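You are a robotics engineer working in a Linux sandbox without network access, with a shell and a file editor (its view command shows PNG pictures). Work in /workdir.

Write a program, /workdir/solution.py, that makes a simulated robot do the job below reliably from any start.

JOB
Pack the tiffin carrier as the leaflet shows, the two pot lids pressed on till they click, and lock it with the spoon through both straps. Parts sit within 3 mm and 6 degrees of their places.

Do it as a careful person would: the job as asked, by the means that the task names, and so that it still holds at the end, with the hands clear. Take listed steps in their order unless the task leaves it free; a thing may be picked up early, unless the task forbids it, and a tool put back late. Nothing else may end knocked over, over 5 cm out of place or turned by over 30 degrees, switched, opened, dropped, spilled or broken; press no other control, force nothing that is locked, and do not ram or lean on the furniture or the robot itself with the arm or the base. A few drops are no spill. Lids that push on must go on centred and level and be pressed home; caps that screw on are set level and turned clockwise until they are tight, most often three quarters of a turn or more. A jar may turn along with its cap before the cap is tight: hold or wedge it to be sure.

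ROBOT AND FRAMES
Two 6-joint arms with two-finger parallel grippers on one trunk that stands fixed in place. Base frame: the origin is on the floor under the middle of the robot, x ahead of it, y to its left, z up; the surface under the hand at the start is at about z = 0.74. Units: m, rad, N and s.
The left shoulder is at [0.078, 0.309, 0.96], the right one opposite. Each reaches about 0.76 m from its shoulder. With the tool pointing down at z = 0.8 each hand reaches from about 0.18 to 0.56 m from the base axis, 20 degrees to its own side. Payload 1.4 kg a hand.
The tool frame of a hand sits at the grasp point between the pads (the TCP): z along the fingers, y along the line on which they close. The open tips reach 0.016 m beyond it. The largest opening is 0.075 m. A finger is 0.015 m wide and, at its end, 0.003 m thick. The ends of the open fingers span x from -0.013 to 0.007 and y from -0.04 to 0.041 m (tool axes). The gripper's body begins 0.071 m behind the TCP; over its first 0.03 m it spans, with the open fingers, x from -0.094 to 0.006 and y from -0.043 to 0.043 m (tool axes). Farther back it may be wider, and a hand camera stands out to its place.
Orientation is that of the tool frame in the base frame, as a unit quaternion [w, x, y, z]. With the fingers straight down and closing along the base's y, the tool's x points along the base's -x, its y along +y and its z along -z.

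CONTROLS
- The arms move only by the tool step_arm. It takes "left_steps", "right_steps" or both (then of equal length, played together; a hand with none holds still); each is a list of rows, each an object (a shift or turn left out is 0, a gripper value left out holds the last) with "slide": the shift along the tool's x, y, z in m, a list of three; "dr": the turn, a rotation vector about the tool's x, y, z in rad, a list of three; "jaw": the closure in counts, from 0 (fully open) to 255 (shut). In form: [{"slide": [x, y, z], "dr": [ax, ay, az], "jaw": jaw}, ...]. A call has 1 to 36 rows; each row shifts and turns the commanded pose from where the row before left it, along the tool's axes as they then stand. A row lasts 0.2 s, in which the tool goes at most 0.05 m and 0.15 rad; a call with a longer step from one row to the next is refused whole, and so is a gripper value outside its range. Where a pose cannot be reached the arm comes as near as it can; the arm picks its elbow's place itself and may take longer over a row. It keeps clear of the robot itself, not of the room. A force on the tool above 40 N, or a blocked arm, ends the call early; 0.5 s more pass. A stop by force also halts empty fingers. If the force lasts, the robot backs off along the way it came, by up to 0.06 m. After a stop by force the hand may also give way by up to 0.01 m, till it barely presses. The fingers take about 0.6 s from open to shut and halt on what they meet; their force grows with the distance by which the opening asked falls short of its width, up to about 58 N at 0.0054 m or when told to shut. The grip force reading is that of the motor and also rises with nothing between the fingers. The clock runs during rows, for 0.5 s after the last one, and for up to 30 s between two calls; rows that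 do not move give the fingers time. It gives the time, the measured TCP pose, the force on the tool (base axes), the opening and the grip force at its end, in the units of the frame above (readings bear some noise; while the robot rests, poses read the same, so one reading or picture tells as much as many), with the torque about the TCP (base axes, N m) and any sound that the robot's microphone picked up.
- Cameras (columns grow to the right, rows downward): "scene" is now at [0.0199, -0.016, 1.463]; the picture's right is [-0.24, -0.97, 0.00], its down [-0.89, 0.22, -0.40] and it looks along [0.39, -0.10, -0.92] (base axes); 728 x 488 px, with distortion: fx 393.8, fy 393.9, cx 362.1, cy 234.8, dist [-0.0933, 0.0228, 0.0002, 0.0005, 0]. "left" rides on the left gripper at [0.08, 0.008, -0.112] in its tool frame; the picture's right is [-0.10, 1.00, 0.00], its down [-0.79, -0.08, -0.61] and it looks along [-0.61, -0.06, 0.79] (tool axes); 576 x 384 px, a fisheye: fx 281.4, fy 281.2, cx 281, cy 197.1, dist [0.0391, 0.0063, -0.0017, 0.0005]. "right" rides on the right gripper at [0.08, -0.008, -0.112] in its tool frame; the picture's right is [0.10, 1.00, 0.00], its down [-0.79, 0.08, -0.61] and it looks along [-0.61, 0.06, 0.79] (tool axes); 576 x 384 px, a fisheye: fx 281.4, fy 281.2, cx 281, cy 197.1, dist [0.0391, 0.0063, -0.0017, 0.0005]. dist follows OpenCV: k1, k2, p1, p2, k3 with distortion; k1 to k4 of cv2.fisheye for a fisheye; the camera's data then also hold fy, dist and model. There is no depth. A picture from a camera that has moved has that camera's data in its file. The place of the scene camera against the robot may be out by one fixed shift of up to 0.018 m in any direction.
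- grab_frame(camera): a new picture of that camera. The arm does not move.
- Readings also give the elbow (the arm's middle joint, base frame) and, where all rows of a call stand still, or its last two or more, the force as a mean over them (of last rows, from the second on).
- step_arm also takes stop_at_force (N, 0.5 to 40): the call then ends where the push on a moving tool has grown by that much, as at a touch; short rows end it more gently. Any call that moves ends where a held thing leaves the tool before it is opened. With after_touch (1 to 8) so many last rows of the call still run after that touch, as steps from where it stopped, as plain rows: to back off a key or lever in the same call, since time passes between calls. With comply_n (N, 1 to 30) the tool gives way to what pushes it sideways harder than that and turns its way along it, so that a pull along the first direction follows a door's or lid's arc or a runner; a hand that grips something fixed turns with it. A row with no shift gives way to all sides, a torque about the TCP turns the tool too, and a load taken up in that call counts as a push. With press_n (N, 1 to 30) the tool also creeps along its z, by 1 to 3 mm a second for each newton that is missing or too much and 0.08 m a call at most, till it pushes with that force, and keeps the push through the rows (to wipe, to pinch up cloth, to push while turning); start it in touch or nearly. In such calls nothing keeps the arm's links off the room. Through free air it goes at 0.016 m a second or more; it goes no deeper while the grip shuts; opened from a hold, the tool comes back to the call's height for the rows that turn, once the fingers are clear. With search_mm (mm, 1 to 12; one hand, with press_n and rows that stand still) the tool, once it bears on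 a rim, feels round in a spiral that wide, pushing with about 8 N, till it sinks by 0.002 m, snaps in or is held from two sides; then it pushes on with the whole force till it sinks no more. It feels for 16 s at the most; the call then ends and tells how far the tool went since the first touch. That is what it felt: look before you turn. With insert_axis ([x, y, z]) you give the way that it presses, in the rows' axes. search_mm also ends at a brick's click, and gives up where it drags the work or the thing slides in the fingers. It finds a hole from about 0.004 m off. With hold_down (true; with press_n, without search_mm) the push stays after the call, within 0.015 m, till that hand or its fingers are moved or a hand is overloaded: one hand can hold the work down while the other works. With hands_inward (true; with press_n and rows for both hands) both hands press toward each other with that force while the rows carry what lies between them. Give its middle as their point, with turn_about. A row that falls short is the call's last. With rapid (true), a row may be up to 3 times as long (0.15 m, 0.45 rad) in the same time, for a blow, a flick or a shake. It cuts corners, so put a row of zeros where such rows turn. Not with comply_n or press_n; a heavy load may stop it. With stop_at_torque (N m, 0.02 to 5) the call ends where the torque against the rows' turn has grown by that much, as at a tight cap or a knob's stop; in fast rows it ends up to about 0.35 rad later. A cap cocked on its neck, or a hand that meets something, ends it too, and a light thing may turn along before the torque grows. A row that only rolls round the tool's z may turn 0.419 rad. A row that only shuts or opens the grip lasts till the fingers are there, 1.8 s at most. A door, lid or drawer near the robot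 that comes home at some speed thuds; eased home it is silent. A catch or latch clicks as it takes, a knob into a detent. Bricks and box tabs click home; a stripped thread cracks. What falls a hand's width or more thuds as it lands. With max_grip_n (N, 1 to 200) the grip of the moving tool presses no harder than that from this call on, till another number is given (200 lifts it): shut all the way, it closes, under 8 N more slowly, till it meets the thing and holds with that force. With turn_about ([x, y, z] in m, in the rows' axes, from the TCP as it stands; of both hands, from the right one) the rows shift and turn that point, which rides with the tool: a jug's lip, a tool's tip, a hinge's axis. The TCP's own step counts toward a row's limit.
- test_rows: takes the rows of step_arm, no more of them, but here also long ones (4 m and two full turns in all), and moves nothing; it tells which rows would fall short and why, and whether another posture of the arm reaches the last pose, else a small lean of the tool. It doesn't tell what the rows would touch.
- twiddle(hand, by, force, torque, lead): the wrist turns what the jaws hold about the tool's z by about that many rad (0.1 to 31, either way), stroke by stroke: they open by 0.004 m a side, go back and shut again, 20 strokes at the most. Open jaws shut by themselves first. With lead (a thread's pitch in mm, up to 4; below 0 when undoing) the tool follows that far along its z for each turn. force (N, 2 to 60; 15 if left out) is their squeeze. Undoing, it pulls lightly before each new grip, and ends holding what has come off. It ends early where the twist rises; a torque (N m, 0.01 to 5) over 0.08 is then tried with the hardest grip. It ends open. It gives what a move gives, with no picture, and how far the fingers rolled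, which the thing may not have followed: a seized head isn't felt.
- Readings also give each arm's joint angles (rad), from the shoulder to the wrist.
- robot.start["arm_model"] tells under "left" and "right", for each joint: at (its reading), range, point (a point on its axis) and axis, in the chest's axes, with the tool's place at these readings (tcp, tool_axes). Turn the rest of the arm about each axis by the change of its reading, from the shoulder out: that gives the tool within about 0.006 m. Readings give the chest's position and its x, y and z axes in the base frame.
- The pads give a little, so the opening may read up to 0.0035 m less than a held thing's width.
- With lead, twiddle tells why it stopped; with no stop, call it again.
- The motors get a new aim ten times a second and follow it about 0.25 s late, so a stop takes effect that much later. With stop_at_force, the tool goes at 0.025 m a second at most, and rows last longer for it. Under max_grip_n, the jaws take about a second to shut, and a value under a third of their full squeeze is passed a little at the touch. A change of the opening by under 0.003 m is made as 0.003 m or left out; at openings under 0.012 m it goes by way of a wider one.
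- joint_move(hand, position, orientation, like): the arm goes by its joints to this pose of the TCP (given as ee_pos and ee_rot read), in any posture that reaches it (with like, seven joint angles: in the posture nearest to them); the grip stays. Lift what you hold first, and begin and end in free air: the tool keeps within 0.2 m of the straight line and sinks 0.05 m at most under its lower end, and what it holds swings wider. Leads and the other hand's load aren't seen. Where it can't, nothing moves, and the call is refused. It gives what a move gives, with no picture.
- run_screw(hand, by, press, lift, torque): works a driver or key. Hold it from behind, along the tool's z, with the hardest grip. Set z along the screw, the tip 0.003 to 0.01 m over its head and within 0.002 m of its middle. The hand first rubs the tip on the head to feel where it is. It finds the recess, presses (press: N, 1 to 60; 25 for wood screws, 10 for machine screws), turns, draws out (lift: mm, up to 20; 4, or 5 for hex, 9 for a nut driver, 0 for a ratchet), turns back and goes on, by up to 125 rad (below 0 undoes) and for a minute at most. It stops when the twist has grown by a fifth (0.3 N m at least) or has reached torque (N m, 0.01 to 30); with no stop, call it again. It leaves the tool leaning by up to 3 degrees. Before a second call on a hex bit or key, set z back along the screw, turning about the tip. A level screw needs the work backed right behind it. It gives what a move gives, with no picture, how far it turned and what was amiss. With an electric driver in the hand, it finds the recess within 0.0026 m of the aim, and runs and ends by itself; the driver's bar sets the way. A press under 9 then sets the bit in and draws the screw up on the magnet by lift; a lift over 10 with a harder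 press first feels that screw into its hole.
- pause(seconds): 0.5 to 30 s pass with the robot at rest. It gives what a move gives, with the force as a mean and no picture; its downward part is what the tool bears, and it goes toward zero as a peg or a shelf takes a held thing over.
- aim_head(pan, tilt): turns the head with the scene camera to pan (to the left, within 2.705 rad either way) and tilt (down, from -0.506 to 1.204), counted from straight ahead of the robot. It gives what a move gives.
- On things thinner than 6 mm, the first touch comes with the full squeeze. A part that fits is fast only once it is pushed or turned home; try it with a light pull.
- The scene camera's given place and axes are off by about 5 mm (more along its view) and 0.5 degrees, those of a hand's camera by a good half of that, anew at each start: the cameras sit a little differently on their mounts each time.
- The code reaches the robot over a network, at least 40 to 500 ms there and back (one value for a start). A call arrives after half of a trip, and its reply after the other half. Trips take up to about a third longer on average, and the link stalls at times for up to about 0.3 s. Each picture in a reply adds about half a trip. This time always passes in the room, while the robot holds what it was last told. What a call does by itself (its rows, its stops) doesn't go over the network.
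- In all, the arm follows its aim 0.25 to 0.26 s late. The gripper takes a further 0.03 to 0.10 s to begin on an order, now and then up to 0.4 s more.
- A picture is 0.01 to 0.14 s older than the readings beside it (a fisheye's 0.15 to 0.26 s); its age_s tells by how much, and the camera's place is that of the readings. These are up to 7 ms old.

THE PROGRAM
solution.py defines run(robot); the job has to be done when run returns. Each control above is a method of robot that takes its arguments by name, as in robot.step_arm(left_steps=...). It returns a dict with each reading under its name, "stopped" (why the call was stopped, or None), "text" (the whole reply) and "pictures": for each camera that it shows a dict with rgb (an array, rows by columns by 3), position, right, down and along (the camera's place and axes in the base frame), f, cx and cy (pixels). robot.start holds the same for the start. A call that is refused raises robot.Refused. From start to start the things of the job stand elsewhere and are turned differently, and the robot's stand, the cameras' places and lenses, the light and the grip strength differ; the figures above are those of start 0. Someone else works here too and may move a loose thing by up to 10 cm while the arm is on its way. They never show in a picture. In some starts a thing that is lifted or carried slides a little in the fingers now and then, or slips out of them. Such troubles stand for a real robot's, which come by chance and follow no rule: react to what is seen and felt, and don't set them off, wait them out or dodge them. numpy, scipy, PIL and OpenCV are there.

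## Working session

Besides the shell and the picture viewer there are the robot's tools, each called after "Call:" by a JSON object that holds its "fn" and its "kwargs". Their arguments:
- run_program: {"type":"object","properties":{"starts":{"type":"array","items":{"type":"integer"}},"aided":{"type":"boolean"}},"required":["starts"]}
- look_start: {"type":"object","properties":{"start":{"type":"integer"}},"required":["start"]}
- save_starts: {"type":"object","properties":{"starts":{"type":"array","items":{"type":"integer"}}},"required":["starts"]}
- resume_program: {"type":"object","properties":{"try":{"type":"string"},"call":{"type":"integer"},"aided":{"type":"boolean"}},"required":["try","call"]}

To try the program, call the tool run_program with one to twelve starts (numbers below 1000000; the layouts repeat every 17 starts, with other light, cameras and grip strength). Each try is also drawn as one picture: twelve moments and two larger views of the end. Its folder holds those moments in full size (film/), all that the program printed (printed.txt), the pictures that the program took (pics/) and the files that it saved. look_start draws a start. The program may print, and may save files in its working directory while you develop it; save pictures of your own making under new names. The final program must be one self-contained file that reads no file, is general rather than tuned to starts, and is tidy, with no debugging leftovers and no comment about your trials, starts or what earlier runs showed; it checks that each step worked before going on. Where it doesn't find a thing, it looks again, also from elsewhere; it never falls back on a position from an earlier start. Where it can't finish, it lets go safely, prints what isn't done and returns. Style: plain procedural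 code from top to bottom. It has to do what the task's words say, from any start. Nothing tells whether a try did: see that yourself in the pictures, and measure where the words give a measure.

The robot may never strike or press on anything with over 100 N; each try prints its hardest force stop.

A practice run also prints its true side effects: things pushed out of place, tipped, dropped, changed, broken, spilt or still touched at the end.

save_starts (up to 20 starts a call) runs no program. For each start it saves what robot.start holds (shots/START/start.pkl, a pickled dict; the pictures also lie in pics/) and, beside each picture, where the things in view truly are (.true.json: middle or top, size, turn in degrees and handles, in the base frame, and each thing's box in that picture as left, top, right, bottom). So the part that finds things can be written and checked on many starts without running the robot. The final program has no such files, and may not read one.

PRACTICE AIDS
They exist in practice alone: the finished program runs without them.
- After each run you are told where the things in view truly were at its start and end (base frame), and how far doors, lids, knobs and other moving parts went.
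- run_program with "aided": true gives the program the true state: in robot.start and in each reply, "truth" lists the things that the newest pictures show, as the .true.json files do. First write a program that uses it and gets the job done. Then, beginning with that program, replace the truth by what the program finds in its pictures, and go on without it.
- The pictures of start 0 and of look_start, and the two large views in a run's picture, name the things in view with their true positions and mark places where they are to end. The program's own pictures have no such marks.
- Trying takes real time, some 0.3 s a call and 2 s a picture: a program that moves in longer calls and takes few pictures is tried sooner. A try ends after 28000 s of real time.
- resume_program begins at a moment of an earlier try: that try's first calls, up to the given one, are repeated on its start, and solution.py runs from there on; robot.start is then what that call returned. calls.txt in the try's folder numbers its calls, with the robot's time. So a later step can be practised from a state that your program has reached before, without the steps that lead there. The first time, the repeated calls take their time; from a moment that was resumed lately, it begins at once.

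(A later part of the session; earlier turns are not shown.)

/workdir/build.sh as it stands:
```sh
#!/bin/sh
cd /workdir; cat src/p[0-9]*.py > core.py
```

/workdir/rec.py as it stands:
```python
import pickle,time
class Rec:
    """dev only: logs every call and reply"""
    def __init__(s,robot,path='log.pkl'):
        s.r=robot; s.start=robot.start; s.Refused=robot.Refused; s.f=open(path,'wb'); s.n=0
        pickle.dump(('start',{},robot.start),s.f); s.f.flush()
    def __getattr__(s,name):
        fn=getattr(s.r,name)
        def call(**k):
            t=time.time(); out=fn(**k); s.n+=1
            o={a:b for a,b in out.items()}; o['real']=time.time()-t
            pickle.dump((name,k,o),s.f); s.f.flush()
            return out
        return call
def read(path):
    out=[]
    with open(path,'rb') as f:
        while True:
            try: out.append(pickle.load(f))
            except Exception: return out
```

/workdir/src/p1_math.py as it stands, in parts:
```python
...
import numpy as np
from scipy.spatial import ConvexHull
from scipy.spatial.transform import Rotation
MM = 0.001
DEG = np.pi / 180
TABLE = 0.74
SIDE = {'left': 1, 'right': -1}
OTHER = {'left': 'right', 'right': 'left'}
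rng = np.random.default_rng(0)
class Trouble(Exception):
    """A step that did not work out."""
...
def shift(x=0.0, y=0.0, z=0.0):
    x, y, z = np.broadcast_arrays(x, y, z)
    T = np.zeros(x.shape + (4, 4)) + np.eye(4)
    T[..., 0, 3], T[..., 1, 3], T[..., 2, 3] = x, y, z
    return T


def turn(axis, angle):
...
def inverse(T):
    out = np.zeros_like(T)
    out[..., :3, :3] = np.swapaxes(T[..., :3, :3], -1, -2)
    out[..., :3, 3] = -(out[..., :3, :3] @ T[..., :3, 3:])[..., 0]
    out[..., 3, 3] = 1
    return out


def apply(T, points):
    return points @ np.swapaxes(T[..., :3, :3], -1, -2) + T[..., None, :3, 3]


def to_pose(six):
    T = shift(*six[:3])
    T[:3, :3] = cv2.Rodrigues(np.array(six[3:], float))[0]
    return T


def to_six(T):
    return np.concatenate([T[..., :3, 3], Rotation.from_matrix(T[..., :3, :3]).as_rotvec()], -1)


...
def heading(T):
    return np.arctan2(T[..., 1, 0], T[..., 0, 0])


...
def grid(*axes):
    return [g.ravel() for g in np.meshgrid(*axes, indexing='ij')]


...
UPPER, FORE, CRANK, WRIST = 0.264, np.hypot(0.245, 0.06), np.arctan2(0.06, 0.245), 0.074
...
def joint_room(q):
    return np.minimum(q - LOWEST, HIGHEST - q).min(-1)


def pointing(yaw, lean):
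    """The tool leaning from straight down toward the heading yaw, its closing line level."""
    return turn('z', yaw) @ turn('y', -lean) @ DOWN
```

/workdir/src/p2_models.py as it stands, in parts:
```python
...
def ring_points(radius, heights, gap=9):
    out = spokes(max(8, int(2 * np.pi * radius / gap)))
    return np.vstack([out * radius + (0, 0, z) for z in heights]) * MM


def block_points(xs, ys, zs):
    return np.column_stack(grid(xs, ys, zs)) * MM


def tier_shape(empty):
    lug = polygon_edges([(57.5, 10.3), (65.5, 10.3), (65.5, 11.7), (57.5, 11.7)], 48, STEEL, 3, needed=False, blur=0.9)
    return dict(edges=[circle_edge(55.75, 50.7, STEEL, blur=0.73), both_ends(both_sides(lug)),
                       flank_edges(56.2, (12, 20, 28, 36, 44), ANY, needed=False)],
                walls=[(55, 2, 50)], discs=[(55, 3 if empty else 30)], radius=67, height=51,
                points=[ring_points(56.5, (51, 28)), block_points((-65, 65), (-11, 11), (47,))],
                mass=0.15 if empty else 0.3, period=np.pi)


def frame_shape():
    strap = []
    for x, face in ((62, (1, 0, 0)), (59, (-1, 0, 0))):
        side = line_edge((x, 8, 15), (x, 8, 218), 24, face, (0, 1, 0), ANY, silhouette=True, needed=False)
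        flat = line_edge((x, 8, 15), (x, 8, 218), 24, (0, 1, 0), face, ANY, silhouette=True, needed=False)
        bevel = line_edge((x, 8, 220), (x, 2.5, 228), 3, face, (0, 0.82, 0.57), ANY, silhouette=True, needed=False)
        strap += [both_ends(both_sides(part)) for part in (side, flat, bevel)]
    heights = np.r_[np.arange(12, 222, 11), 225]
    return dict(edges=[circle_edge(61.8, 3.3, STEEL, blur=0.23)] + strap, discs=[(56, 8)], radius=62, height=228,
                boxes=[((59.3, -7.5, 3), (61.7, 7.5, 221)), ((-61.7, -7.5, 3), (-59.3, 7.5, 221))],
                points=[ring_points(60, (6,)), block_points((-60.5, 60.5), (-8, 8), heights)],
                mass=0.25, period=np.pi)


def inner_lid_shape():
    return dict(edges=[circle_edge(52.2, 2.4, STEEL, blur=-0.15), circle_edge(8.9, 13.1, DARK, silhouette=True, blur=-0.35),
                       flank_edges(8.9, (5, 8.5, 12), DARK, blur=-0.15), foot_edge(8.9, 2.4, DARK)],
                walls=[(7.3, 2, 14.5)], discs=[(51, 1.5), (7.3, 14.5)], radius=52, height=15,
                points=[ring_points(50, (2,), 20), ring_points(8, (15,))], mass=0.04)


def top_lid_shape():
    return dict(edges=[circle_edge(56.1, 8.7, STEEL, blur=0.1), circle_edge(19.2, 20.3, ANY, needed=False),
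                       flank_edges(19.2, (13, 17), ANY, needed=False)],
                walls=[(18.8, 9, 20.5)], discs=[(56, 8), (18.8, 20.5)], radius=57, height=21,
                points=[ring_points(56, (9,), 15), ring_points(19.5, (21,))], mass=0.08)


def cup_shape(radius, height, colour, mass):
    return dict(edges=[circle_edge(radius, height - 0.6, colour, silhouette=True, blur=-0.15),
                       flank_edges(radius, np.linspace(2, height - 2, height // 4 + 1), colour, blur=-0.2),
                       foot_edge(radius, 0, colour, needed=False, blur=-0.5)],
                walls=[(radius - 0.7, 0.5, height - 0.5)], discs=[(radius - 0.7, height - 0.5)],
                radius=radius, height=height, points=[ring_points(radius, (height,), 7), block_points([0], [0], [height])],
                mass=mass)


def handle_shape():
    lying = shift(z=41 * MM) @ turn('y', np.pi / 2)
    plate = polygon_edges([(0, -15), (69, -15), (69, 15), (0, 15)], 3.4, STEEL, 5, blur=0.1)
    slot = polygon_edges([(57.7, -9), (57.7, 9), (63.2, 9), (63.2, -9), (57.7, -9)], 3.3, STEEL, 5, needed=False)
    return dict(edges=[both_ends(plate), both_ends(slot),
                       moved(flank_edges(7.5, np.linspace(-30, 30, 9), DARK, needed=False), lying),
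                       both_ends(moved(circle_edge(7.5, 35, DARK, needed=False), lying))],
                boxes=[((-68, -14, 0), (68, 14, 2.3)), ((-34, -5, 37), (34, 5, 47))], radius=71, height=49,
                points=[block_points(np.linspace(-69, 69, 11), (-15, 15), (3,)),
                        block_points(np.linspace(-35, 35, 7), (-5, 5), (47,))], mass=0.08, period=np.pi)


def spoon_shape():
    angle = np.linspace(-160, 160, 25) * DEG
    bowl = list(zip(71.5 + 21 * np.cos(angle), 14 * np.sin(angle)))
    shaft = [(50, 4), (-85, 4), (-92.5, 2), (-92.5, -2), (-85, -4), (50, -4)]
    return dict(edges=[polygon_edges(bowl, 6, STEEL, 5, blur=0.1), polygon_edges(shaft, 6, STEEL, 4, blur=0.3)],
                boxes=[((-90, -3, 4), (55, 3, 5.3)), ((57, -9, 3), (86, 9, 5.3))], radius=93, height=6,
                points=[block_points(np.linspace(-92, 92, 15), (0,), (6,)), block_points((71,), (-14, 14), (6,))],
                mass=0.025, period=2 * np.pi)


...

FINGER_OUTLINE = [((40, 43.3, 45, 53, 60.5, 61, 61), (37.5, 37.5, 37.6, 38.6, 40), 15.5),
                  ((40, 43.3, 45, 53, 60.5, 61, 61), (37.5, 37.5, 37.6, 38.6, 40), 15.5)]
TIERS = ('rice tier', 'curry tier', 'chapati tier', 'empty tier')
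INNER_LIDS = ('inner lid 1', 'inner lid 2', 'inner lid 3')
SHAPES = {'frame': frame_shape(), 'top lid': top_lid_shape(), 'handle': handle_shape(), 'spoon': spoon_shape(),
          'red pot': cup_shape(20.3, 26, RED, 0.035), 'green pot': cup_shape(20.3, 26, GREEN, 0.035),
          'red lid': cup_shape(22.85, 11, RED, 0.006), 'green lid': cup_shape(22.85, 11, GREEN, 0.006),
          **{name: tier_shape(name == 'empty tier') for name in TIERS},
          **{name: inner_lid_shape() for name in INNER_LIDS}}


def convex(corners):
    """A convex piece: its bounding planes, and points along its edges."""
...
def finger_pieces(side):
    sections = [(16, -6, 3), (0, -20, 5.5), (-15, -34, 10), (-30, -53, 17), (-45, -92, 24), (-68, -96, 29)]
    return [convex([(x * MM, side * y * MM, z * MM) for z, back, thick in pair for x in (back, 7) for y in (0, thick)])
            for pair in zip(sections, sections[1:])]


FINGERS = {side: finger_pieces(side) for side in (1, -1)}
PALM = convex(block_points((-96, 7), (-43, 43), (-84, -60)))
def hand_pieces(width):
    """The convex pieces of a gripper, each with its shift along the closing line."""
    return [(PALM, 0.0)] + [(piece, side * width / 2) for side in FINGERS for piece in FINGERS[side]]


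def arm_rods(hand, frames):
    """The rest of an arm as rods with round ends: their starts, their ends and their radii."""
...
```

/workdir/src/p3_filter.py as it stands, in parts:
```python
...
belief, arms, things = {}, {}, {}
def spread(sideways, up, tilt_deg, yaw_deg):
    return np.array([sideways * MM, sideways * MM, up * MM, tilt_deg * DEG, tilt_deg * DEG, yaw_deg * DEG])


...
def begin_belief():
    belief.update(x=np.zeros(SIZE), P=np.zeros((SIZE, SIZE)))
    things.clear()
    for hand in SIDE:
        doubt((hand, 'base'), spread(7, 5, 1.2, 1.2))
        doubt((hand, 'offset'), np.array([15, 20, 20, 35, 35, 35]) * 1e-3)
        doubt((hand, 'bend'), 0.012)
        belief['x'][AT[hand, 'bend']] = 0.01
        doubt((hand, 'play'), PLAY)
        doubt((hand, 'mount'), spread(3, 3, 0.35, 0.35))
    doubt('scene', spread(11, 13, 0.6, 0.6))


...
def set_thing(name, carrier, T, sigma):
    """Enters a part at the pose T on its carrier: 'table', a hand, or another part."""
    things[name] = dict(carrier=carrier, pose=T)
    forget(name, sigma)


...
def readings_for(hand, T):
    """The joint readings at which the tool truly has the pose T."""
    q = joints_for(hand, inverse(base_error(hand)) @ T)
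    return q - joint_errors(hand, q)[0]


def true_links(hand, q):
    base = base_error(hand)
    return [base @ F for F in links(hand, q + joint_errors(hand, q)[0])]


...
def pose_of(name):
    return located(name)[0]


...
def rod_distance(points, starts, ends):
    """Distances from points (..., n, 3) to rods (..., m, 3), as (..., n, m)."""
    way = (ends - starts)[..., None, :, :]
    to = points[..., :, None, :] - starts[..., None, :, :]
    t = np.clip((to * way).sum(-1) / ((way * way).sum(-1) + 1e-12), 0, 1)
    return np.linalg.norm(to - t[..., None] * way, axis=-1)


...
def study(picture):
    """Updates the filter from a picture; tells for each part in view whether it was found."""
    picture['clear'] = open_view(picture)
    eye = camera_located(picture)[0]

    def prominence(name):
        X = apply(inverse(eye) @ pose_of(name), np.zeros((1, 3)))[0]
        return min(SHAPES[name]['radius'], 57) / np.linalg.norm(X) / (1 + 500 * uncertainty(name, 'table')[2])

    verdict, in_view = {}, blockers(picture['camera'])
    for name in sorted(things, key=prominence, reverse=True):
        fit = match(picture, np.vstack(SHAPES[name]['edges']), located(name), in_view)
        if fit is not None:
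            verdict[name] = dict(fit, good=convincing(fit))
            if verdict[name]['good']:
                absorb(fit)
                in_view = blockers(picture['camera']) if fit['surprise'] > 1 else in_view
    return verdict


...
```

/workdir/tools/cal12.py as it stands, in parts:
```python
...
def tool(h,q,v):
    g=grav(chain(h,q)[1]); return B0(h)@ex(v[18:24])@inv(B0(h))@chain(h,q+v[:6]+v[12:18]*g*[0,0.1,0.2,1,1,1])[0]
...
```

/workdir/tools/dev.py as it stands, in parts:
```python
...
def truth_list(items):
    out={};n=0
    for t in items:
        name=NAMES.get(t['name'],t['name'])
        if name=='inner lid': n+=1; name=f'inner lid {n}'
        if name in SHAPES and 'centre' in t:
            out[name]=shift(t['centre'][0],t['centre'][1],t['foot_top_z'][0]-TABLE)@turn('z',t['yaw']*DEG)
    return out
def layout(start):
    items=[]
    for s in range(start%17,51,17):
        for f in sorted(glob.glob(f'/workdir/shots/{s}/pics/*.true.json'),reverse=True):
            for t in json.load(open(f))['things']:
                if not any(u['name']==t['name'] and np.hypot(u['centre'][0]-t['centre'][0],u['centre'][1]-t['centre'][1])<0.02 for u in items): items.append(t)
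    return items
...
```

```bash
cd /workdir; python - <<'EOF'
s=open('src/p2_models.py').read()
a=s.index("FINGER_OUTLINE = ["); b=s.index("TIERS = (")
s=s[:a]+'''FINGER_OUTLINE = [((40.4, 44.2, 45.7, 53.4, 60.2, 60.3, 60.4), (37.9, 38.0, 38.0, 39.0, 40.4), 16.3),
                  ((40.3, 44.2, 45.8, 53.4, 60.5, 62.0, 62.2), (38.1, 38.1, 38.2, 39.3, 41.1), 16.3)]
'''+s[b:]
s=s.replace("sections = [(16, -6, 3), (0, -20, 5.5), (-15, -34, 10), (-30, -53, 17), (-45, -92, 24), (-68, -96, 29)]",
"sections = [(16, -6, 2.5), (-12, -31, 7), (-30, -53, 15), (-45, -92, 22), (-68, -96, 27)]")
open('src/p2_models.py','w').write(s)
s=open('src/p3_filter.py').read()
s=s.replace("spread(3, 3, 0.35, 0.35))","spread(1.7, 3.7, 0.27, 0.27))")
open('src/p3_filter.py','w').write(s)
EOF
cat > src/p4_plan.py <<'EOF'
# ---------------------------------------------------------------- room to move
# Paths are arrays of joint readings. A cargo is a part's name with its pose in the hand.

FAR = 0.06
STAND_FRONT, STAND_TOP = 0.135, 0.89
room = dict(clutter=np.zeros((0, 4)))


def balls(points, radius=0.0):
    return np.column_stack([points, np.broadcast_to(radius, len(points))])


def arm_balls(hand, q):
    frames = true_links(hand, q)
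    starts, ends, radii = arm_rods(hand, frames)
    along = starts + np.linspace(0, 1, 7)[:, None, None] * (ends - starts)
    fingers = [apply(frames[6] @ shift(y=aside), piece['corners']) for piece, aside in hand_pieces(arms[hand]['width'])]
    return np.vstack([balls(along.reshape(-1, 3), np.tile(radii, 7) + 0.01), balls(np.vstack(fingers), 0.02)])


def surroundings(without=()):
    """Balls (x, y, z, radius) that stand for all things in the room but the arms and the named parts."""
    neck = balls(block_points((-20,), (0,), np.arange(900, 1500, 50)), 0.075)
    parts = [balls(apply(pose_of(name), SHAPES[name]['points'])) for name in things if name not in without]
    return np.vstack([room['clutter'], neck] + parts)


def clearance(hand, path, width, others, cargo=None, ground=True):
    """How near the arm, the hand and its cargo come to anything, at each point of a path."""
    frames = true_links(hand, path)
    starts, ends, radii = arm_rods(hand, frames)
    corners = np.vstack([piece['corners'] + (0, aside, 0) for piece, aside in hand_pieces(width)])
    body = apply(frames[6], corners)
    gap = np.minimum(FAR, np.maximum(body[..., 0] - STAND_FRONT, body[..., 2] - STAND_TOP).min(1))
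    for end in (starts[:, 1:], ends[:, 1:]):
        above = np.minimum(end[..., 2] - TABLE, np.maximum(end[..., 0] - STAND_FRONT, end[..., 2] - STAND_TOP))
        gap = np.minimum(gap, (above - radii[1:]).min(1))
    if ground:
        gap = np.minimum(gap, body[..., 2].min(1) - TABLE)
    for i in range(len(radii)):
        span = np.vstack([starts[:, i], ends[:, i]])
        reach = (radii[i] + FAR + others[:, 3])[:, None]
        near = others[((others[:, :3] > span.min(0) - reach) & (others[:, :3] < span.max(0) + reach)).all(1)]
        if len(near):
            distance = rod_distance(near[:, :3], starts[:, i:i + 1], ends[:, i:i + 1])[..., 0]
            gap = np.minimum(gap, (distance - near[:, 3]).min(1) - radii[i])
    local = apply(inverse(frames[6]), others[:, :3])
    local[..., 1] = np.abs(local[..., 1])
    at, which = np.nonzero((np.abs(local - (-0.045, 0, -0.034)) - others[:, 3:] < np.array([52, 65, 50]) * MM + FAR).all(-1))
    near = local[at, which]
    inside = [((near - (0, aside, 0)) @ piece['planes'][:, :3].T + piece['planes'][:, 3]).max(1)
              for piece, aside in [(PALM, 0)] + [(piece, width / 2) for piece in FINGERS[1]]]
    np.minimum.at(gap, at, np.min(inside, 0) - others[which, 3])
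    if cargo:
        shape, T = SHAPES[cargo[0]], frames[6] @ cargo[1]
        local = apply(inverse(T), others[:, :3]) / MM
        local[..., 0] = np.maximum(np.abs(local[..., 0]) - shape['radius'] + shape['girth'], 0)
        aside = np.linalg.norm(local[..., :2], axis=-1) - shape['girth']
        beyond = np.maximum(aside, np.abs(local[..., 2] - shape['height'] / 2) - shape['height'] / 2) * MM
        front = np.maximum(T[:, 0, 3] - shape['radius'] * MM - STAND_FRONT, T[:, 2, 3] - STAND_TOP)
        gap = np.min([gap, (beyond - others[:, 3]).min(1), front, T[:, 2, 3] - TABLE], 0)
    return gap


def straight(hand, poses, step=0.008):
    """The path along straight lines through the given poses of the tool."""
    way = [poses[0]]
    for a, b in zip(poses, poses[1:]):
        motion = to_six(inverse(a) @ b)
        count = int(max(np.linalg.norm(motion[:3]), 0.2 * np.linalg.norm(motion[3:])) / step) + 1
        way += [a @ to_pose(motion * (i + 1) / count) for i in range(count)]
    return readings_for(hand, np.array(way))


def levelled(hand, path, cargo):
    if cargo is None:
        return path
    T = true_links(hand, path)[6] @ cargo[1]
    return readings_for(hand, shift(*T[:, :3, 3].T) @ turn('z', heading(T)) @ inverse(cargo[1]))


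def travel(a, b):
    return np.linalg.norm((a - b) * (0.45, 0.45, 0.4, 0.22, 0.17, 0.1), axis=-1)


def blend(hand, a, b, cargo):
    """From one posture to another by the joints, with the cargo kept level on the way."""
    share = np.linspace(0, 1, int(travel(a, b) / 0.015) + 3)[:, None]
    path = levelled(hand, a + share * (b - a), cargo)
    return path + (1 - share) * (a - path[0]) + share * (b - path[-1])


def route(hand, start, goal, width, cargo=None, margin=0.022):
    """A free path between two postures: the shortest over waypoints above them and strewn between."""
    others = np.vstack([surroundings(cargo[:1] if cargo else ()), arm_balls(OTHER[hand], arms[OTHER[hand]]['q'])])
    ends = np.array([start, goal])
    tight = clearance(hand, ends, width, others, cargo)
    tools = true_links(hand, ends)[6]

    def passable(path):
        away = np.linalg.norm(true_links(hand, path)[6][:, None, :3, 3] - tools[:, :3, 3], axis=-1)
        wanted = np.minimum(margin, (tight - 0.003 + 0.25 * np.maximum(away - 0.01, 0)).min(1))
        return ((joint_room(path) > min(0.03, joint_room(ends).min() - 0.01))
                & (clearance(hand, path, width, others, cargo) > wanted))

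    nodes = ends
    for count in (30, 120, 300):
        rise = np.repeat(np.arange(0.04, 0.3, 0.04), 2)
        above = readings_for(hand, shift(z=rise) @ np.tile(tools, (len(rise) // 2, 1, 1)))
        between = start + rng.uniform(-0.1, 1.1, (count, 6)).mean(1, keepdims=True) * (goal - start)
        between = np.where(rng.random((count, 1)) < 0.5, between, ends[rng.integers(2, size=count)])
        offsets = rng.normal((-0.03, 0, 0.1), (0.06, 0.06, 0.09), (count, 3))
        strewn = readings_for(hand, shift(*offsets.T) @ true_links(hand, between + rng.normal(0, 0.15, (count, 6)))[6])
        fresh = levelled(hand, np.vstack([above, strewn]) if count == 30 else strewn, cargo)
        nodes = np.vstack([nodes, fresh[passable(fresh)]])
        cost, legs = travel(nodes[:, None], nodes) + 0.03, {}
        for _ in range(2 * count):
            before = dijkstra(cost, indices=0, return_predecessors=True)[1]
            if before[1] < 0:
                break
            chain = [1]
            while chain[0] != 0:
                chain.insert(0, before[chain[0]])
            for i, j in zip(chain, chain[1:]):
                if (i, j) not in legs:
                    legs[i, j] = blend(hand, nodes[i], nodes[j], cargo)
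                    if not passable(legs[i, j]).all() or np.abs(np.diff(legs[i, j], axis=0)).max() > 0.35:
                        cost[i, j] = cost[j, i] = np.inf
                        break
            else:
                return np.vstack([start[None]] + [legs[pair][1:] for pair in zip(chain, chain[1:])])
    raise Trouble(f'no free way for the {hand} hand')


# ---------------------------------------------------------------- where to take hold

def grasps(name):
    """Poses of the tool on a part, with their cost."""
    place, facings = SHAPES[name]['hold'], SHAPES[name].get('facings', (0,))
    yaw, lean = grid(np.array(facings), np.arange(-32, 57, 8) * DEG)
    return shift(*np.array(place) * MM) @ pointing(yaw, lean) @ shift(z=-9 * MM), (lean / DEG - 10) ** 2 / 1500


def likenesses(name):
    """The turns about its axis that leave a part looking the same."""
    return turn('z', np.arange(0, 2 * np.pi - 0.01, SHAPES[name].get('period', 10 * DEG)))


def opening(name):
    return min(0.075, (SHAPES[name]['thickness'] + 2 * SHAPES[name]['spare']) * MM)


def strain(path):
    """The cost of postures near the ends of the joints' travel or with a nearly straight elbow."""
    return (np.maximum(0, 1 - joint_room(path) / 0.3) ** 2 + np.maximum(0, 1 - (path[..., 2] - CRANK) / 0.7) ** 2
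            + 0.05 * path[..., 5] ** 2)


def best_way(hand, ways, grasp, width, others, own):
    """Of several ways (poses of a part, ending where it rests) the best one for a grasp: its cost and index."""
    keys = readings_for(hand, ways @ grasp)
    costs = np.where(joint_room(keys).min(1) > 0.06, strain(keys).max(1), np.inf)
    best = (np.inf, None)
    for i in np.argsort(costs):
        if costs[i] >= best[0]:
            break
        gap = clearance(hand, keys[i], width, others, ground=False).min()
        if gap > 0.002:
            path = straight(hand, ways[i] @ grasp, 0.015)
            gap = clearance(hand, path, width, others, ground=False).min()
            gap = min(gap, 0.006 + clearance(hand, path[-1:], width, balls(apply(ways[i, -1], own)), ground=False)[0])
        if gap > 0.002 and np.abs(np.diff(path, axis=0)).max() < 0.3:
            best = min(best, (costs[i] + 3 * max(0, 1 - gap / 0.014) ** 2, i))
    return best


def way_costs(name, ways, hands=tuple(SIDE), only=None):
    """For each hand and grasp, the best of the given ways with its cost."""
    others, table = surroundings((name,)), {}
    for hand in hands:
        for j, (grasp, cost) in enumerate(zip(*grasps(name))):
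            if only is None or (hand, j) in only:
                extra, i = best_way(hand, ways, grasp, opening(name), others, SHAPES[name]['points'])
                if i is not None:
                    table[hand, j] = (cost / 2 + extra, ways[i])
    return table


def from_above(name, T, rise):
    """The ways straight down onto a place, one for each likeness of the part."""
    return np.stack([shift(z=rise) @ T @ likenesses(name), T @ likenesses(name)], 1)


EOF
python - <<'EOF'
s=open('/workdir/src/p1_math.py').read()
s=s.replace("from scipy.spatial import ConvexHull","from scipy.sparse.csgraph import dijkstra\nfrom scipy.spatial import ConvexHull")
open('/workdir/src/p1_math.py','w').write(s)
s=open('/workdir/src/p2_models.py').read()
s=s.replace("points=[ring_points(56.5, (51, 28)), block_points((-65, 65), (-11, 11), (47,))],\n                mass=0.15 if empty else 0.3, period=np.pi)",
"points=[ring_points(56, (51, 28), 7), block_points((-65, 65), (-11, 11), (47,))], girth=60,\n                hold=(0, 55.2, 44), facings=(0, np.pi), thickness=2, spare=9, mass=0.15 if empty else 0.3, period=np.pi)")
s=s.replace("mass=0.25, period=np.pi)","girth=62, hold=(60.5, 0, 150), facings=(np.pi / 2, -np.pi / 2), thickness=3, spare=9, mass=0.25, period=np.pi)")
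s=s.replace("ring_points(8, (15,))], mass=0.04)","ring_points(8, (14,))],\n                girth=52, hold=(0, 0, 12), thickness=18, spare=8, mass=0.04)")
s=s.replace("ring_points(19.5, (21,))], mass=0.08)","ring_points(19.5, (21,))],\n                girth=57, hold=(0, 0, 18.5), thickness=38, spare=7, mass=0.08)")
s=s.replace("""block_points([0], [0], [height])],
                mass=mass)""","""block_points([0], [0], [height])],
                girth=radius, hold=(0, 0, hold), thickness=2 * radius, spare=5, mass=mass)""").replace("def cup_shape(radius, height, colour, mass)","def cup_shape(radius, height, colour, hold, mass)")
s=s.replace("RED, 0.035","RED, 22, 0.035").replace("GREEN, 0.035","GREEN, 22, 0.035").replace("RED, 0.006","RED, 10, 0.006").replace("GREEN, 0.006","GREEN, 10, 0.006")
s=s.replace("(-5, 5), (47,))], mass=0.08, period=np.pi)","(-5, 5), (47,))],\n                girth=18, hold=(0, 0, 37), thickness=15, spare=8, mass=0.08, period=np.pi)")
s=s.replace("mass=0.025, period=2 * np.pi)","girth=14, hold=(71.5, 0, 2), facings=(0, np.pi), thickness=28, spare=7, mass=0.025, period=2 * np.pi)")
s=s.replace("""          **{name: inner_lid_shape() for name in INNER_LIDS}}
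""","""          **{name: inner_lid_shape() for name in INNER_LIDS}}
SHAPES = {name: dict(shape, edges=np.vstack(shape['edges']), points=np.vstack(shape['points']))
          for name, shape in SHAPES.items()}
""")
open('/workdir/src/p2_models.py','w').write(s)
s=open('/workdir/src/p3_filter.py').read()
s=s.replace("np.vstack(SHAPES[name]['edges'])","SHAPES[name]['edges']")
open('/workdir/src/p3_filter.py','w').write(s)
EOF
sh build.sh; cd tools; cat > f1.py <<'EOF'
from dev import *
def Z(z,y=0,x=0): return shift(x*MM,y*MM,z*MM)
ST=[('rice tier',Z(3)),('inner lid 1',Z(38)),('curry tier',Z(50)),('inner lid 2',Z(85)),('chapati tier',Z(97)),('inner lid 3',Z(132)),('empty tier',Z(144)),('red pot',Z(149,25.3)),('green pot',Z(149,-25.3)),('red lid',Z(166,25.3)),('green lid',Z(166,-25.3)),('top lid',Z(188)),('handle',Z(208)),('spoon',Z(208,0,16))]
for lay in range(17):
    tr=truth_list(layout(lay)); begin_belief()
    for h in SIDE: arms[h]=dict(q=np.array([0,0,1.7,1.3,1.57,0]),width=0.075,load=np.zeros(3),load_at=np.zeros(3))
    for n,T in tr.items(): set_thing(n,'table',T,0.001)
    F=pose_of('frame'); h=heading(F)
    if np.sin(h+0.5)>0: F=F@turn('z',np.pi)
    if len(sys.argv)>1: F=shift(float(sys.argv[1]),float(sys.argv[2]),TABLE)@turn('z',-np.pi/2)
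    set_thing('frame','table',shift(z=-TABLE)@F,0.001)
    out=[];t=time.time()
    for n,G in ST:
        if n not in things: out.append('?'); continue
        a=way_costs(n,from_above(n,pose_of(n),0.045))
        rise=(238*MM-G[2,3]) if ('tier' in n or n=='handle') else 0.05
        if n=='spoon': ways=np.array([[F@G@shift(0.16),F@G]])
        else: ways=from_above(n,F@G,rise)
        b=way_costs(n,ways)
        both={k:a[k][0]+b[k][0] for k in a if k in b}
        def hs(t): return ''.join(sorted({k[0][0] for k in t}))
        if both: k=min(both,key=both.get); out.append(f"{k[0][0]}{both[k]:.1f}")
        else: out.append(f"[{hs(a)}>{hs(b)}]")
        set_thing(n,'frame',G,0.001)
    print(lay,' '.join(f'{o:>7}' for o in out),'%.0fs'%(time.time()-t),flush=True)
EOF
python f1.py
```

```text
0 [lr>lr]    r0.0    l2.2    r0.0    r0.6    r0.0    l0.7    l2.1   [l>r]    l2.2    r1.3    r0.1    l1.0   [r>r] 8s
1    l1.7    l0.0    l1.8    r0.0    r1.2    r0.1    l0.2    l1.3    l1.8    r2.3 [lr>lr]    r0.2    l1.3    r1.2 8s
2    r2.8    r0.7    l2.4    r0.3    r1.2    r0.4    l1.0       ?   [l>r]  [lr>l]    r1.8    r0.4    r1.0  [r>lr] 6s
3    l3.5    r0.3    l2.0    r0.1    l1.7    r0.7    l0.4    l1.3  [l>lr]    r1.6    r2.5    r0.4    r1.1    r2.0 7s
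4    r3.6    r0.0    l2.3    r0.0    r0.7    r0.0    l0.7    l2.8   [l>r]    r1.6    r2.2    r0.2    r2.5   [r>r] 7s
5   [l>r]    r0.1    l3.3    r0.0    r1.9    r0.1    l3.0    l3.3   [l>r]    r1.6    r2.3    r0.3    r1.7    [r>] 7s
6    l2.8    r0.1    l2.0    r0.0    l1.8    r0.1    l0.6    l1.3  [l>lr]    r1.6    l2.2    r0.2    r0.4    r2.2 8s
7    r1.9    r0.3    r4.2    r0.3    r0.5    r0.9   [l>r]    [l>]   [l>r]   [lr>]    r3.2    r0.3    r0.8   [r>r] 6s
8    l2.3    r0.0    l2.1    r0.0    r3.1    r0.0    l0.8    r1.3   [l>r]    r1.7    r1.3    r0.1    r1.3    r0.7 8s
9    r2.2    r0.0    l2.6    r0.0    r0.4    r0.0    r0.5    l3.0    r1.1    r2.4    r1.2    r0.1    r1.1    r1.4 7s
10    l2.3    r0.1    l1.9    r0.0    r0.2    r0.1    l0.3    l1.3    l3.1    l1.6    r2.5    r0.2    l0.5    r1.0 8s
11    r1.8    r0.1    l2.2    r0.1    r0.1    r0.1    r0.5    l1.5   [l>r]    r1.5    r1.6    r0.1  [r>lr]    r2.4 8s
12    r2.6    r0.0    r3.2    r0.0    r0.3    r0.0    r0.3    l3.0    r2.5    r1.7    r1.2    r0.1    r0.7    r0.9 7s
13    r3.7    r0.0   [>lr]    r0.0    r0.4    r0.0    r0.4    l1.9   [l>r]    r1.6    r1.5    r0.2    r1.2    [>r] 8s
14    l1.8    r0.0    l1.8    r0.0    r0.2    l0.2  [l>lr]    l1.3  [l>lr]    r3.5    r1.7    r0.2    l2.4    r1.4 8s
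15    r1.8    r0.0    l2.0    r0.0    r0.3    r0.0    r0.4    l1.6   [l>r]    r1.7    r1.3    r0.1    r0.5    [>r] 8s
16    r4.3    r0.0    l2.9    r0.0    r0.8    r0.0    r0.7    l6.6   [l>r]    r1.7    r1.4    r0.2    r1.3   [r>r] 6s
```

```bash
cd /workdir; python - <<'EOF'
s=open('src/p4_plan.py').read()
s=s.replace("""    place, facings = SHAPES[name]['hold'], SHAPES[name].get('facings', (0,))
    yaw, lean = grid(np.array(facings), np.arange(-32, 57, 8) * DEG)
    return shift(*np.array(place) * MM) @ pointing(yaw, lean) @ shift(z=-9 * MM), (lean / DEG - 10) ** 2 / 1500
""","""    shape = SHAPES[name]
    around, yaw, lean = np.array(grid(shape.get('around', (0,)), shape.get('facings', (0,)), range(-32, 57, 8))) * DEG
    poses = turn('z', around) @ shift(*np.array(shape['hold']) * MM) @ pointing(yaw, lean) @ shift(z=-9 * MM)
    return poses, (lean / DEG - 10) ** 2 / 1500
""")
open('src/p4_plan.py','w').write(s)
s=open('src/p2_models.py').read()
s=s.replace("hold=(0, 55.2, 44), facings=(0, np.pi)","hold=(0, 55.2, 44), around=(-12, 0, 12), facings=(0, 180)").replace("facings=(np.pi / 2, -np.pi / 2)","facings=(90, -90)").replace("facings=(0, np.pi)","facings=(0, 180)")
open('src/p2_models.py','w').write(s)
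EOF
sh build.sh; cd tools; cat > f2.py <<'EOF'
from dev import *
def Z(z,y=0,x=0): return shift(x*MM,y*MM,z*MM)
ST=[('rice tier',Z(3)),('inner lid 1',Z(38)),('curry tier',Z(50)),('inner lid 2',Z(85)),('chapati tier',Z(97)),('inner lid 3',Z(132)),('empty tier',Z(144)),('red pot',Z(149,25.3)),('green pot',Z(149,-25.3)),('red lid',Z(166,25.3)),('green lid',Z(166,-25.3)),('top lid',Z(188)),('handle',Z(208)),('spoon',Z(208,0,16))]
def study_pose(x,y,yaw,verbose):
    begin_belief()
    for h in SIDE: arms[h]=dict(q=np.array([0,0,1.7,1.3,1.57,0]),width=0.075,load=np.zeros(3),load_at=np.zeros(3))
    set_thing('frame','table',shift(x,y)@turn('z',yaw*DEG),0.001); F=pose_of('frame'); out=[]
    for n,G in ST:
        if verbose or n in ('rice tier','empty tier','red pot','green pot','red lid','green lid','handle','spoon'):
            rise=(238*MM-G[2,3]) if ('tier' in n or n=='handle') else 0.05
            ways=np.array([[F@G@shift(0.16),F@G]]) if n=='spoon' else from_above(n,F@G,rise)
            b=way_costs(n,ways)
            out.append('/'.join('%.1f'%min([v[0] for k,v in b.items() if k[0]==h]) if any(k[0]==h for k in b) else ' - ' for h in SIDE))
            if verbose and n[:5]!='inner':
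                print(n); gs=grasps(n)[0]
                for h in SIDE:
                    s=''
                    for (hh,j),(c,w) in sorted(b.items(),key=lambda kv:kv[1][0]):
                        if hh!=h or len(s)>150: continue
                        p=straight(h,w@gs[j]); T=w[-1]@gs[j]
                        s+=f"[{c:.1f} j{j//12} L{-32+8*(j%12)} y{np.arctan2(-T[0,1],T[1,1])/DEG*-1:.0f} g{clearance(h,p,opening(n),surroundings((n,))).min()*1e3:.0f} s{strain(p).max():.1f}] "
                    print('  ',h[0],s)
        set_thing(n,'frame',G,0.001)
    return out
if __name__=='__main__':
    study_pose(0.40,-0.05,-90,1)
EOF
python f2.py
```

```text
rice tier
   l [1.2 j0 L56 y102 g17 s0.3] [1.8 j3 L24 y90 g4 s0.3] [2.0 j2 L48 y90 g4 s0.1] [2.1 j5 L32 y78 g2 s0.0] [2.1 j5 L40 y78 g3 s0.0] [2.2 j2 L56 y90 g4 s0.0] 
   r [1.3 j5 L56 y-102 g17 s0.4] [1.6 j2 L24 y-90 g4 s0.1] [1.9 j3 L40 y-90 g4 s0.1] [1.9 j4 L24 y-102 g4 s0.4] [2.0 j3 L48 y-90 g4 s0.1] [2.1 j0 L32 y-78 g2 s0.0] 
curry tier
   l [0.6 j5 L48 y78 g17 s0.0] [0.9 j5 L56 y78 g17 s0.0] [1.2 j5 L40 y78 g6 s0.0] [1.2 j0 L56 y102 g17 s0.3] [1.6 j3 L32 y90 g4 s0.0] [1.8 j3 L40 y90 g4 s0.0] 
   r [0.7 j0 L48 y-78 g17 s0.0] [0.7 j4 L24 y-102 g10 s0.4] [0.9 j0 L56 y-78 g17 s0.0] [1.2 j0 L40 y-78 g6 s0.0] [1.3 j5 L56 y-102 g17 s0.4] [1.6 j2 L24 y-90 g4 s0.1] 
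chapati tier
   l [0.2 j5 L32 y78 g13 s0.0] [0.3 j5 L40 y78 g17 s0.0] [0.4 j3 L24 y90 g14 s0.3] [0.6 j5 L48 y78 g17 s0.0] [0.9 j5 L56 y78 g17 s0.0] [1.0 j3 L32 y90 g4 s0.0] 
   r [0.1 j2 L24 y-90 g14 s0.1] [0.2 j0 L32 y-78 g13 s0.0] [0.3 j0 L40 y-78 g17 s0.0] [0.5 j4 L24 y-102 g11 s0.4] [0.7 j0 L48 y-78 g17 s0.0] [0.9 j0 L56 y-78 g17 s0.0] 
empty tier
   l [0.2 j5 L32 y78 g24 s0.0] [0.2 j3 L32 y90 g23 s0.0] [0.2 j5 L24 y78 g25 s0.1] [0.3 j1 L32 y102 g22 s0.1] [0.3 j5 L40 y78 g17 s0.0] [0.3 j3 L40 y90 g15 s0.0] 
   r [0.1 j0 L24 y-78 g25 s0.0] [0.1 j2 L24 y-90 g24 s0.1] [0.2 j0 L32 y-78 g24 s0.0] [0.2 j1 L32 y-78 g22 s0.1] [0.2 j2 L32 y-90 g23 s0.0] [0.3 j0 L16 y-78 g22 s0.3] 
red pot
   l [0.9 j0 L40 y0 g8 s0.0] [1.0 j0 L32 y0 g7 s0.0] [1.2 j0 L48 y0 g7 s0.0] [2.5 j0 L24 y0 g3 s0.4] [2.6 j0 L56 y0 g3 s0.0] 
   r [0.9 j0 L40 y0 g8 s0.0] [1.0 j0 L32 y0 g7 s0.0] [1.2 j0 L48 y0 g7 s0.0] [2.0 j0 L24 y0 g3 s0.0] [2.6 j0 L56 y0 g3 s0.0] 
green pot
   l [2.5 j0 L16 y0 g3 s0.6] 
   r [1.4 j0 L8 y0 g5 s0.1] [1.9 j0 L16 y0 g3 s0.0] 
red lid
   l [1.2 j0 L48 y0 g7 s0.0] [1.3 j0 L32 y0 g5 s0.0] [1.3 j0 L40 y0 g6 s0.0] [2.1 j0 L56 y0 g5 s0.0] [2.2 j0 L24 y0 g4 s0.7] 
   r [1.2 j0 L48 y0 g7 s0.0] [1.3 j0 L32 y0 g5 s0.0] [1.3 j0 L40 y0 g6 s0.0] [1.6 j0 L24 y0 g4 s0.0] [2.1 j0 L56 y0 g5 s0.0] 
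green lid
   l [2.3 j0 L24 y0 g2 s0.0] [2.8 j0 L16 y0 g3 s0.8] 
   r [1.3 j0 L8 y0 g6 s0.2] [2.0 j0 L16 y0 g3 s0.0] [2.3 j0 L24 y0 g2 s0.0] 
top lid
   l [0.1 j0 L24 y50 g17 s0.0] [0.2 j0 L32 y50 g15 s0.0] [0.3 j0 L40 y60 g15 s0.0] [0.5 j0 L48 y70 g15 s0.0] [0.7 j0 L56 y20 g14 s0.0] [1.0 j0 L-32 y160 g12 s0.4] 
   r [0.1 j0 L16 y-40 g17 s0.0] [0.1 j0 L24 y-40 g15 s0.0] [0.2 j0 L32 y-30 g15 s0.0] [0.3 j0 L40 y-20 g14 s0.0] [0.5 j0 L48 y-20 g14 s0.0] [0.7 j0 L56 y-20 g14 s0.0] 
handle
   l [0.3 j0 L32 y90 g21 s0.2] [0.3 j0 L40 y90 g19 s0.0] [0.5 j0 L48 y90 g21 s0.0] [0.7 j0 L56 y90 g19 s0.0] 
   r [0.2 j0 L32 y-90 g20 s0.0] [0.3 j0 L40 y-90 g21 s0.0] [0.4 j0 L24 y-90 g21 s0.3] [0.5 j0 L48 y-90 g19 s0.0] [0.8 j0 L56 y-90 g21 s0.0] [1.2 j0 L-24 y90 g26 s0.8] 
spoon
   l 
   r [0.5 j0 L-8 y90 g11 s0.3] [0.5 j0 L-16 y90 g11 s0.2] [0.5 j0 L0 y90 g12 s0.4] [0.7 j0 L-24 y90 g10 s0.2] [0.8 j1 L24 y-90 g8 s0.2] [0.8 j0 L8 y90 g11 s0.7] 
```

```bash
cd /workdir/tools; cat > f3.py <<'EOF'
from f2 import *
print('pose: rice empty redpot greenpot redlid greenlid handle spoon')
P=[(x,y,-90) for x in (0.33,0.40,0.46,0.52) for y in (0,-0.1,-0.22)]+[(0.42,-0.1,a) for a in (-30,-60,-120,-150,-180)]+[(0.51,-0.06,a) for a in (-45,-135,-180)]+[(0.546,-0.228,-184),(0.546,-0.228,-4)]
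for p in P[int(sys.argv[1])::2]: print(p,'  '.join(study_pose(*p,0)),flush=True)
EOF
export OMP_NUM_THREADS=1; python f3.py 0 > /tmp/a0 & python f3.py 1 > /tmp/a1; wait; sort -u /tmp/a0 /tmp/a1
```

```text
(0.33, -0.1, -90) 0.5/0.3  0.1/0.1  0.9/0.9   - /0.6  1.2/1.2  2.5/0.8  0.2/0.1   - /0.3
(0.33, -0.22, -90) 0.6/0.6  0.6/0.3   - /0.9   - /0.5   - /1.2   - /0.7  0.6/0.5   - /0.2
(0.33, 0, -90) 0.3/0.3  0.1/0.1  0.9/0.9  1.1/1.1  1.2/1.2  1.2/1.2  0.1/0.1   - /0.7
(0.4, -0.1, -90) 1.2/0.8  0.2/0.1  1.0/0.9   - /1.0  1.2/1.2   - /1.1  0.4/0.2   - /0.3
(0.4, -0.22, -90) 0.9/1.0  0.9/0.3   - /0.9   - /0.7   - /1.2   - /0.8  1.0/0.9   - /0.3
(0.4, 0, -90) 1.0/1.0  0.1/0.1  0.9/0.9  1.8/1.8  1.2/1.2  2.1/2.1  0.2/0.2   - /0.7
(0.42, -0.1, -120) 3.0/0.3  0.7/0.1  0.9/0.9   - /1.2  1.2/1.2  2.4/1.4   - /0.1   - /0.6
(0.42, -0.1, -150) 2.0/0.2  1.0/0.1  0.9/1.1   - /1.1  1.2/1.3  2.4/1.3   - /0.1   - /0.5
(0.42, -0.1, -180) 2.3/0.3  0.3/0.1  1.0/1.1   - /0.9  1.2/1.4   - /1.2  0.6/0.1  0.7/0.6
(0.42, -0.1, -30) 0.6/1.7  0.3/0.1   - /0.9  2.5/1.3   - /1.2   - /1.2  0.3/0.3   - / - 
(0.42, -0.1, -60) 0.6/2.1  0.3/2.1   - /0.9   - /1.3   - /1.2   - /1.1  0.3/ -    - /0.6
(0.46, -0.1, -90) 2.4/2.0  0.4/0.2  1.3/0.9   - /1.6  1.3/1.2   - /1.5  0.7/0.5   - /0.5
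(0.46, -0.22, -90) 1.4/1.0  1.1/0.3   - /0.9   - /1.3   - /1.2   - /1.1   - / -    - /0.6
(0.46, 0, -90) 2.1/2.1  0.2/0.2  0.9/0.9  2.6/2.6  1.2/1.2  2.3/2.3  0.5/0.5   - /0.7
(0.51, -0.06, -135)  - /0.6   - /0.2  1.1/2.3   - / -   1.2/2.6   - / -    - /0.2   - /0.6
(0.51, -0.06, -180) 1.3/0.6  0.5/0.2  2.4/ -    - /1.1  2.2/ -    - /1.2  0.7/0.3  0.6/0.6
(0.51, -0.06, -45) 0.6/2.8  0.5/0.4   - /0.9   - /2.5   - /1.2   - /2.2  0.5/ -    - / - 
(0.52, -0.1, -90)  - /2.2  0.8/0.3  2.8/0.9   - /2.2  2.3/1.2   - /2.3   - /1.2   - / - 
(0.52, -0.22, -90)  - /1.0   - /0.5   - /0.9   - /1.9   - /1.2   - /2.0   - / -    - / - 
(0.52, 0, -90)  - / -   0.3/0.3  0.9/0.9   - / -   1.2/1.2   - / -   1.0/1.0   - / - 
(0.546, -0.228, -184)  - /0.5   - /0.2   - / -    - /2.2   - / -    - /2.9   - /0.2   - /0.6
(0.546, -0.228, -4)  - /0.5   - /0.2   - /2.2   - / -    - /2.9   - / -    - /0.2   - / - 
pose: rice empty redpot greenpot redlid greenlid handle spoon
```

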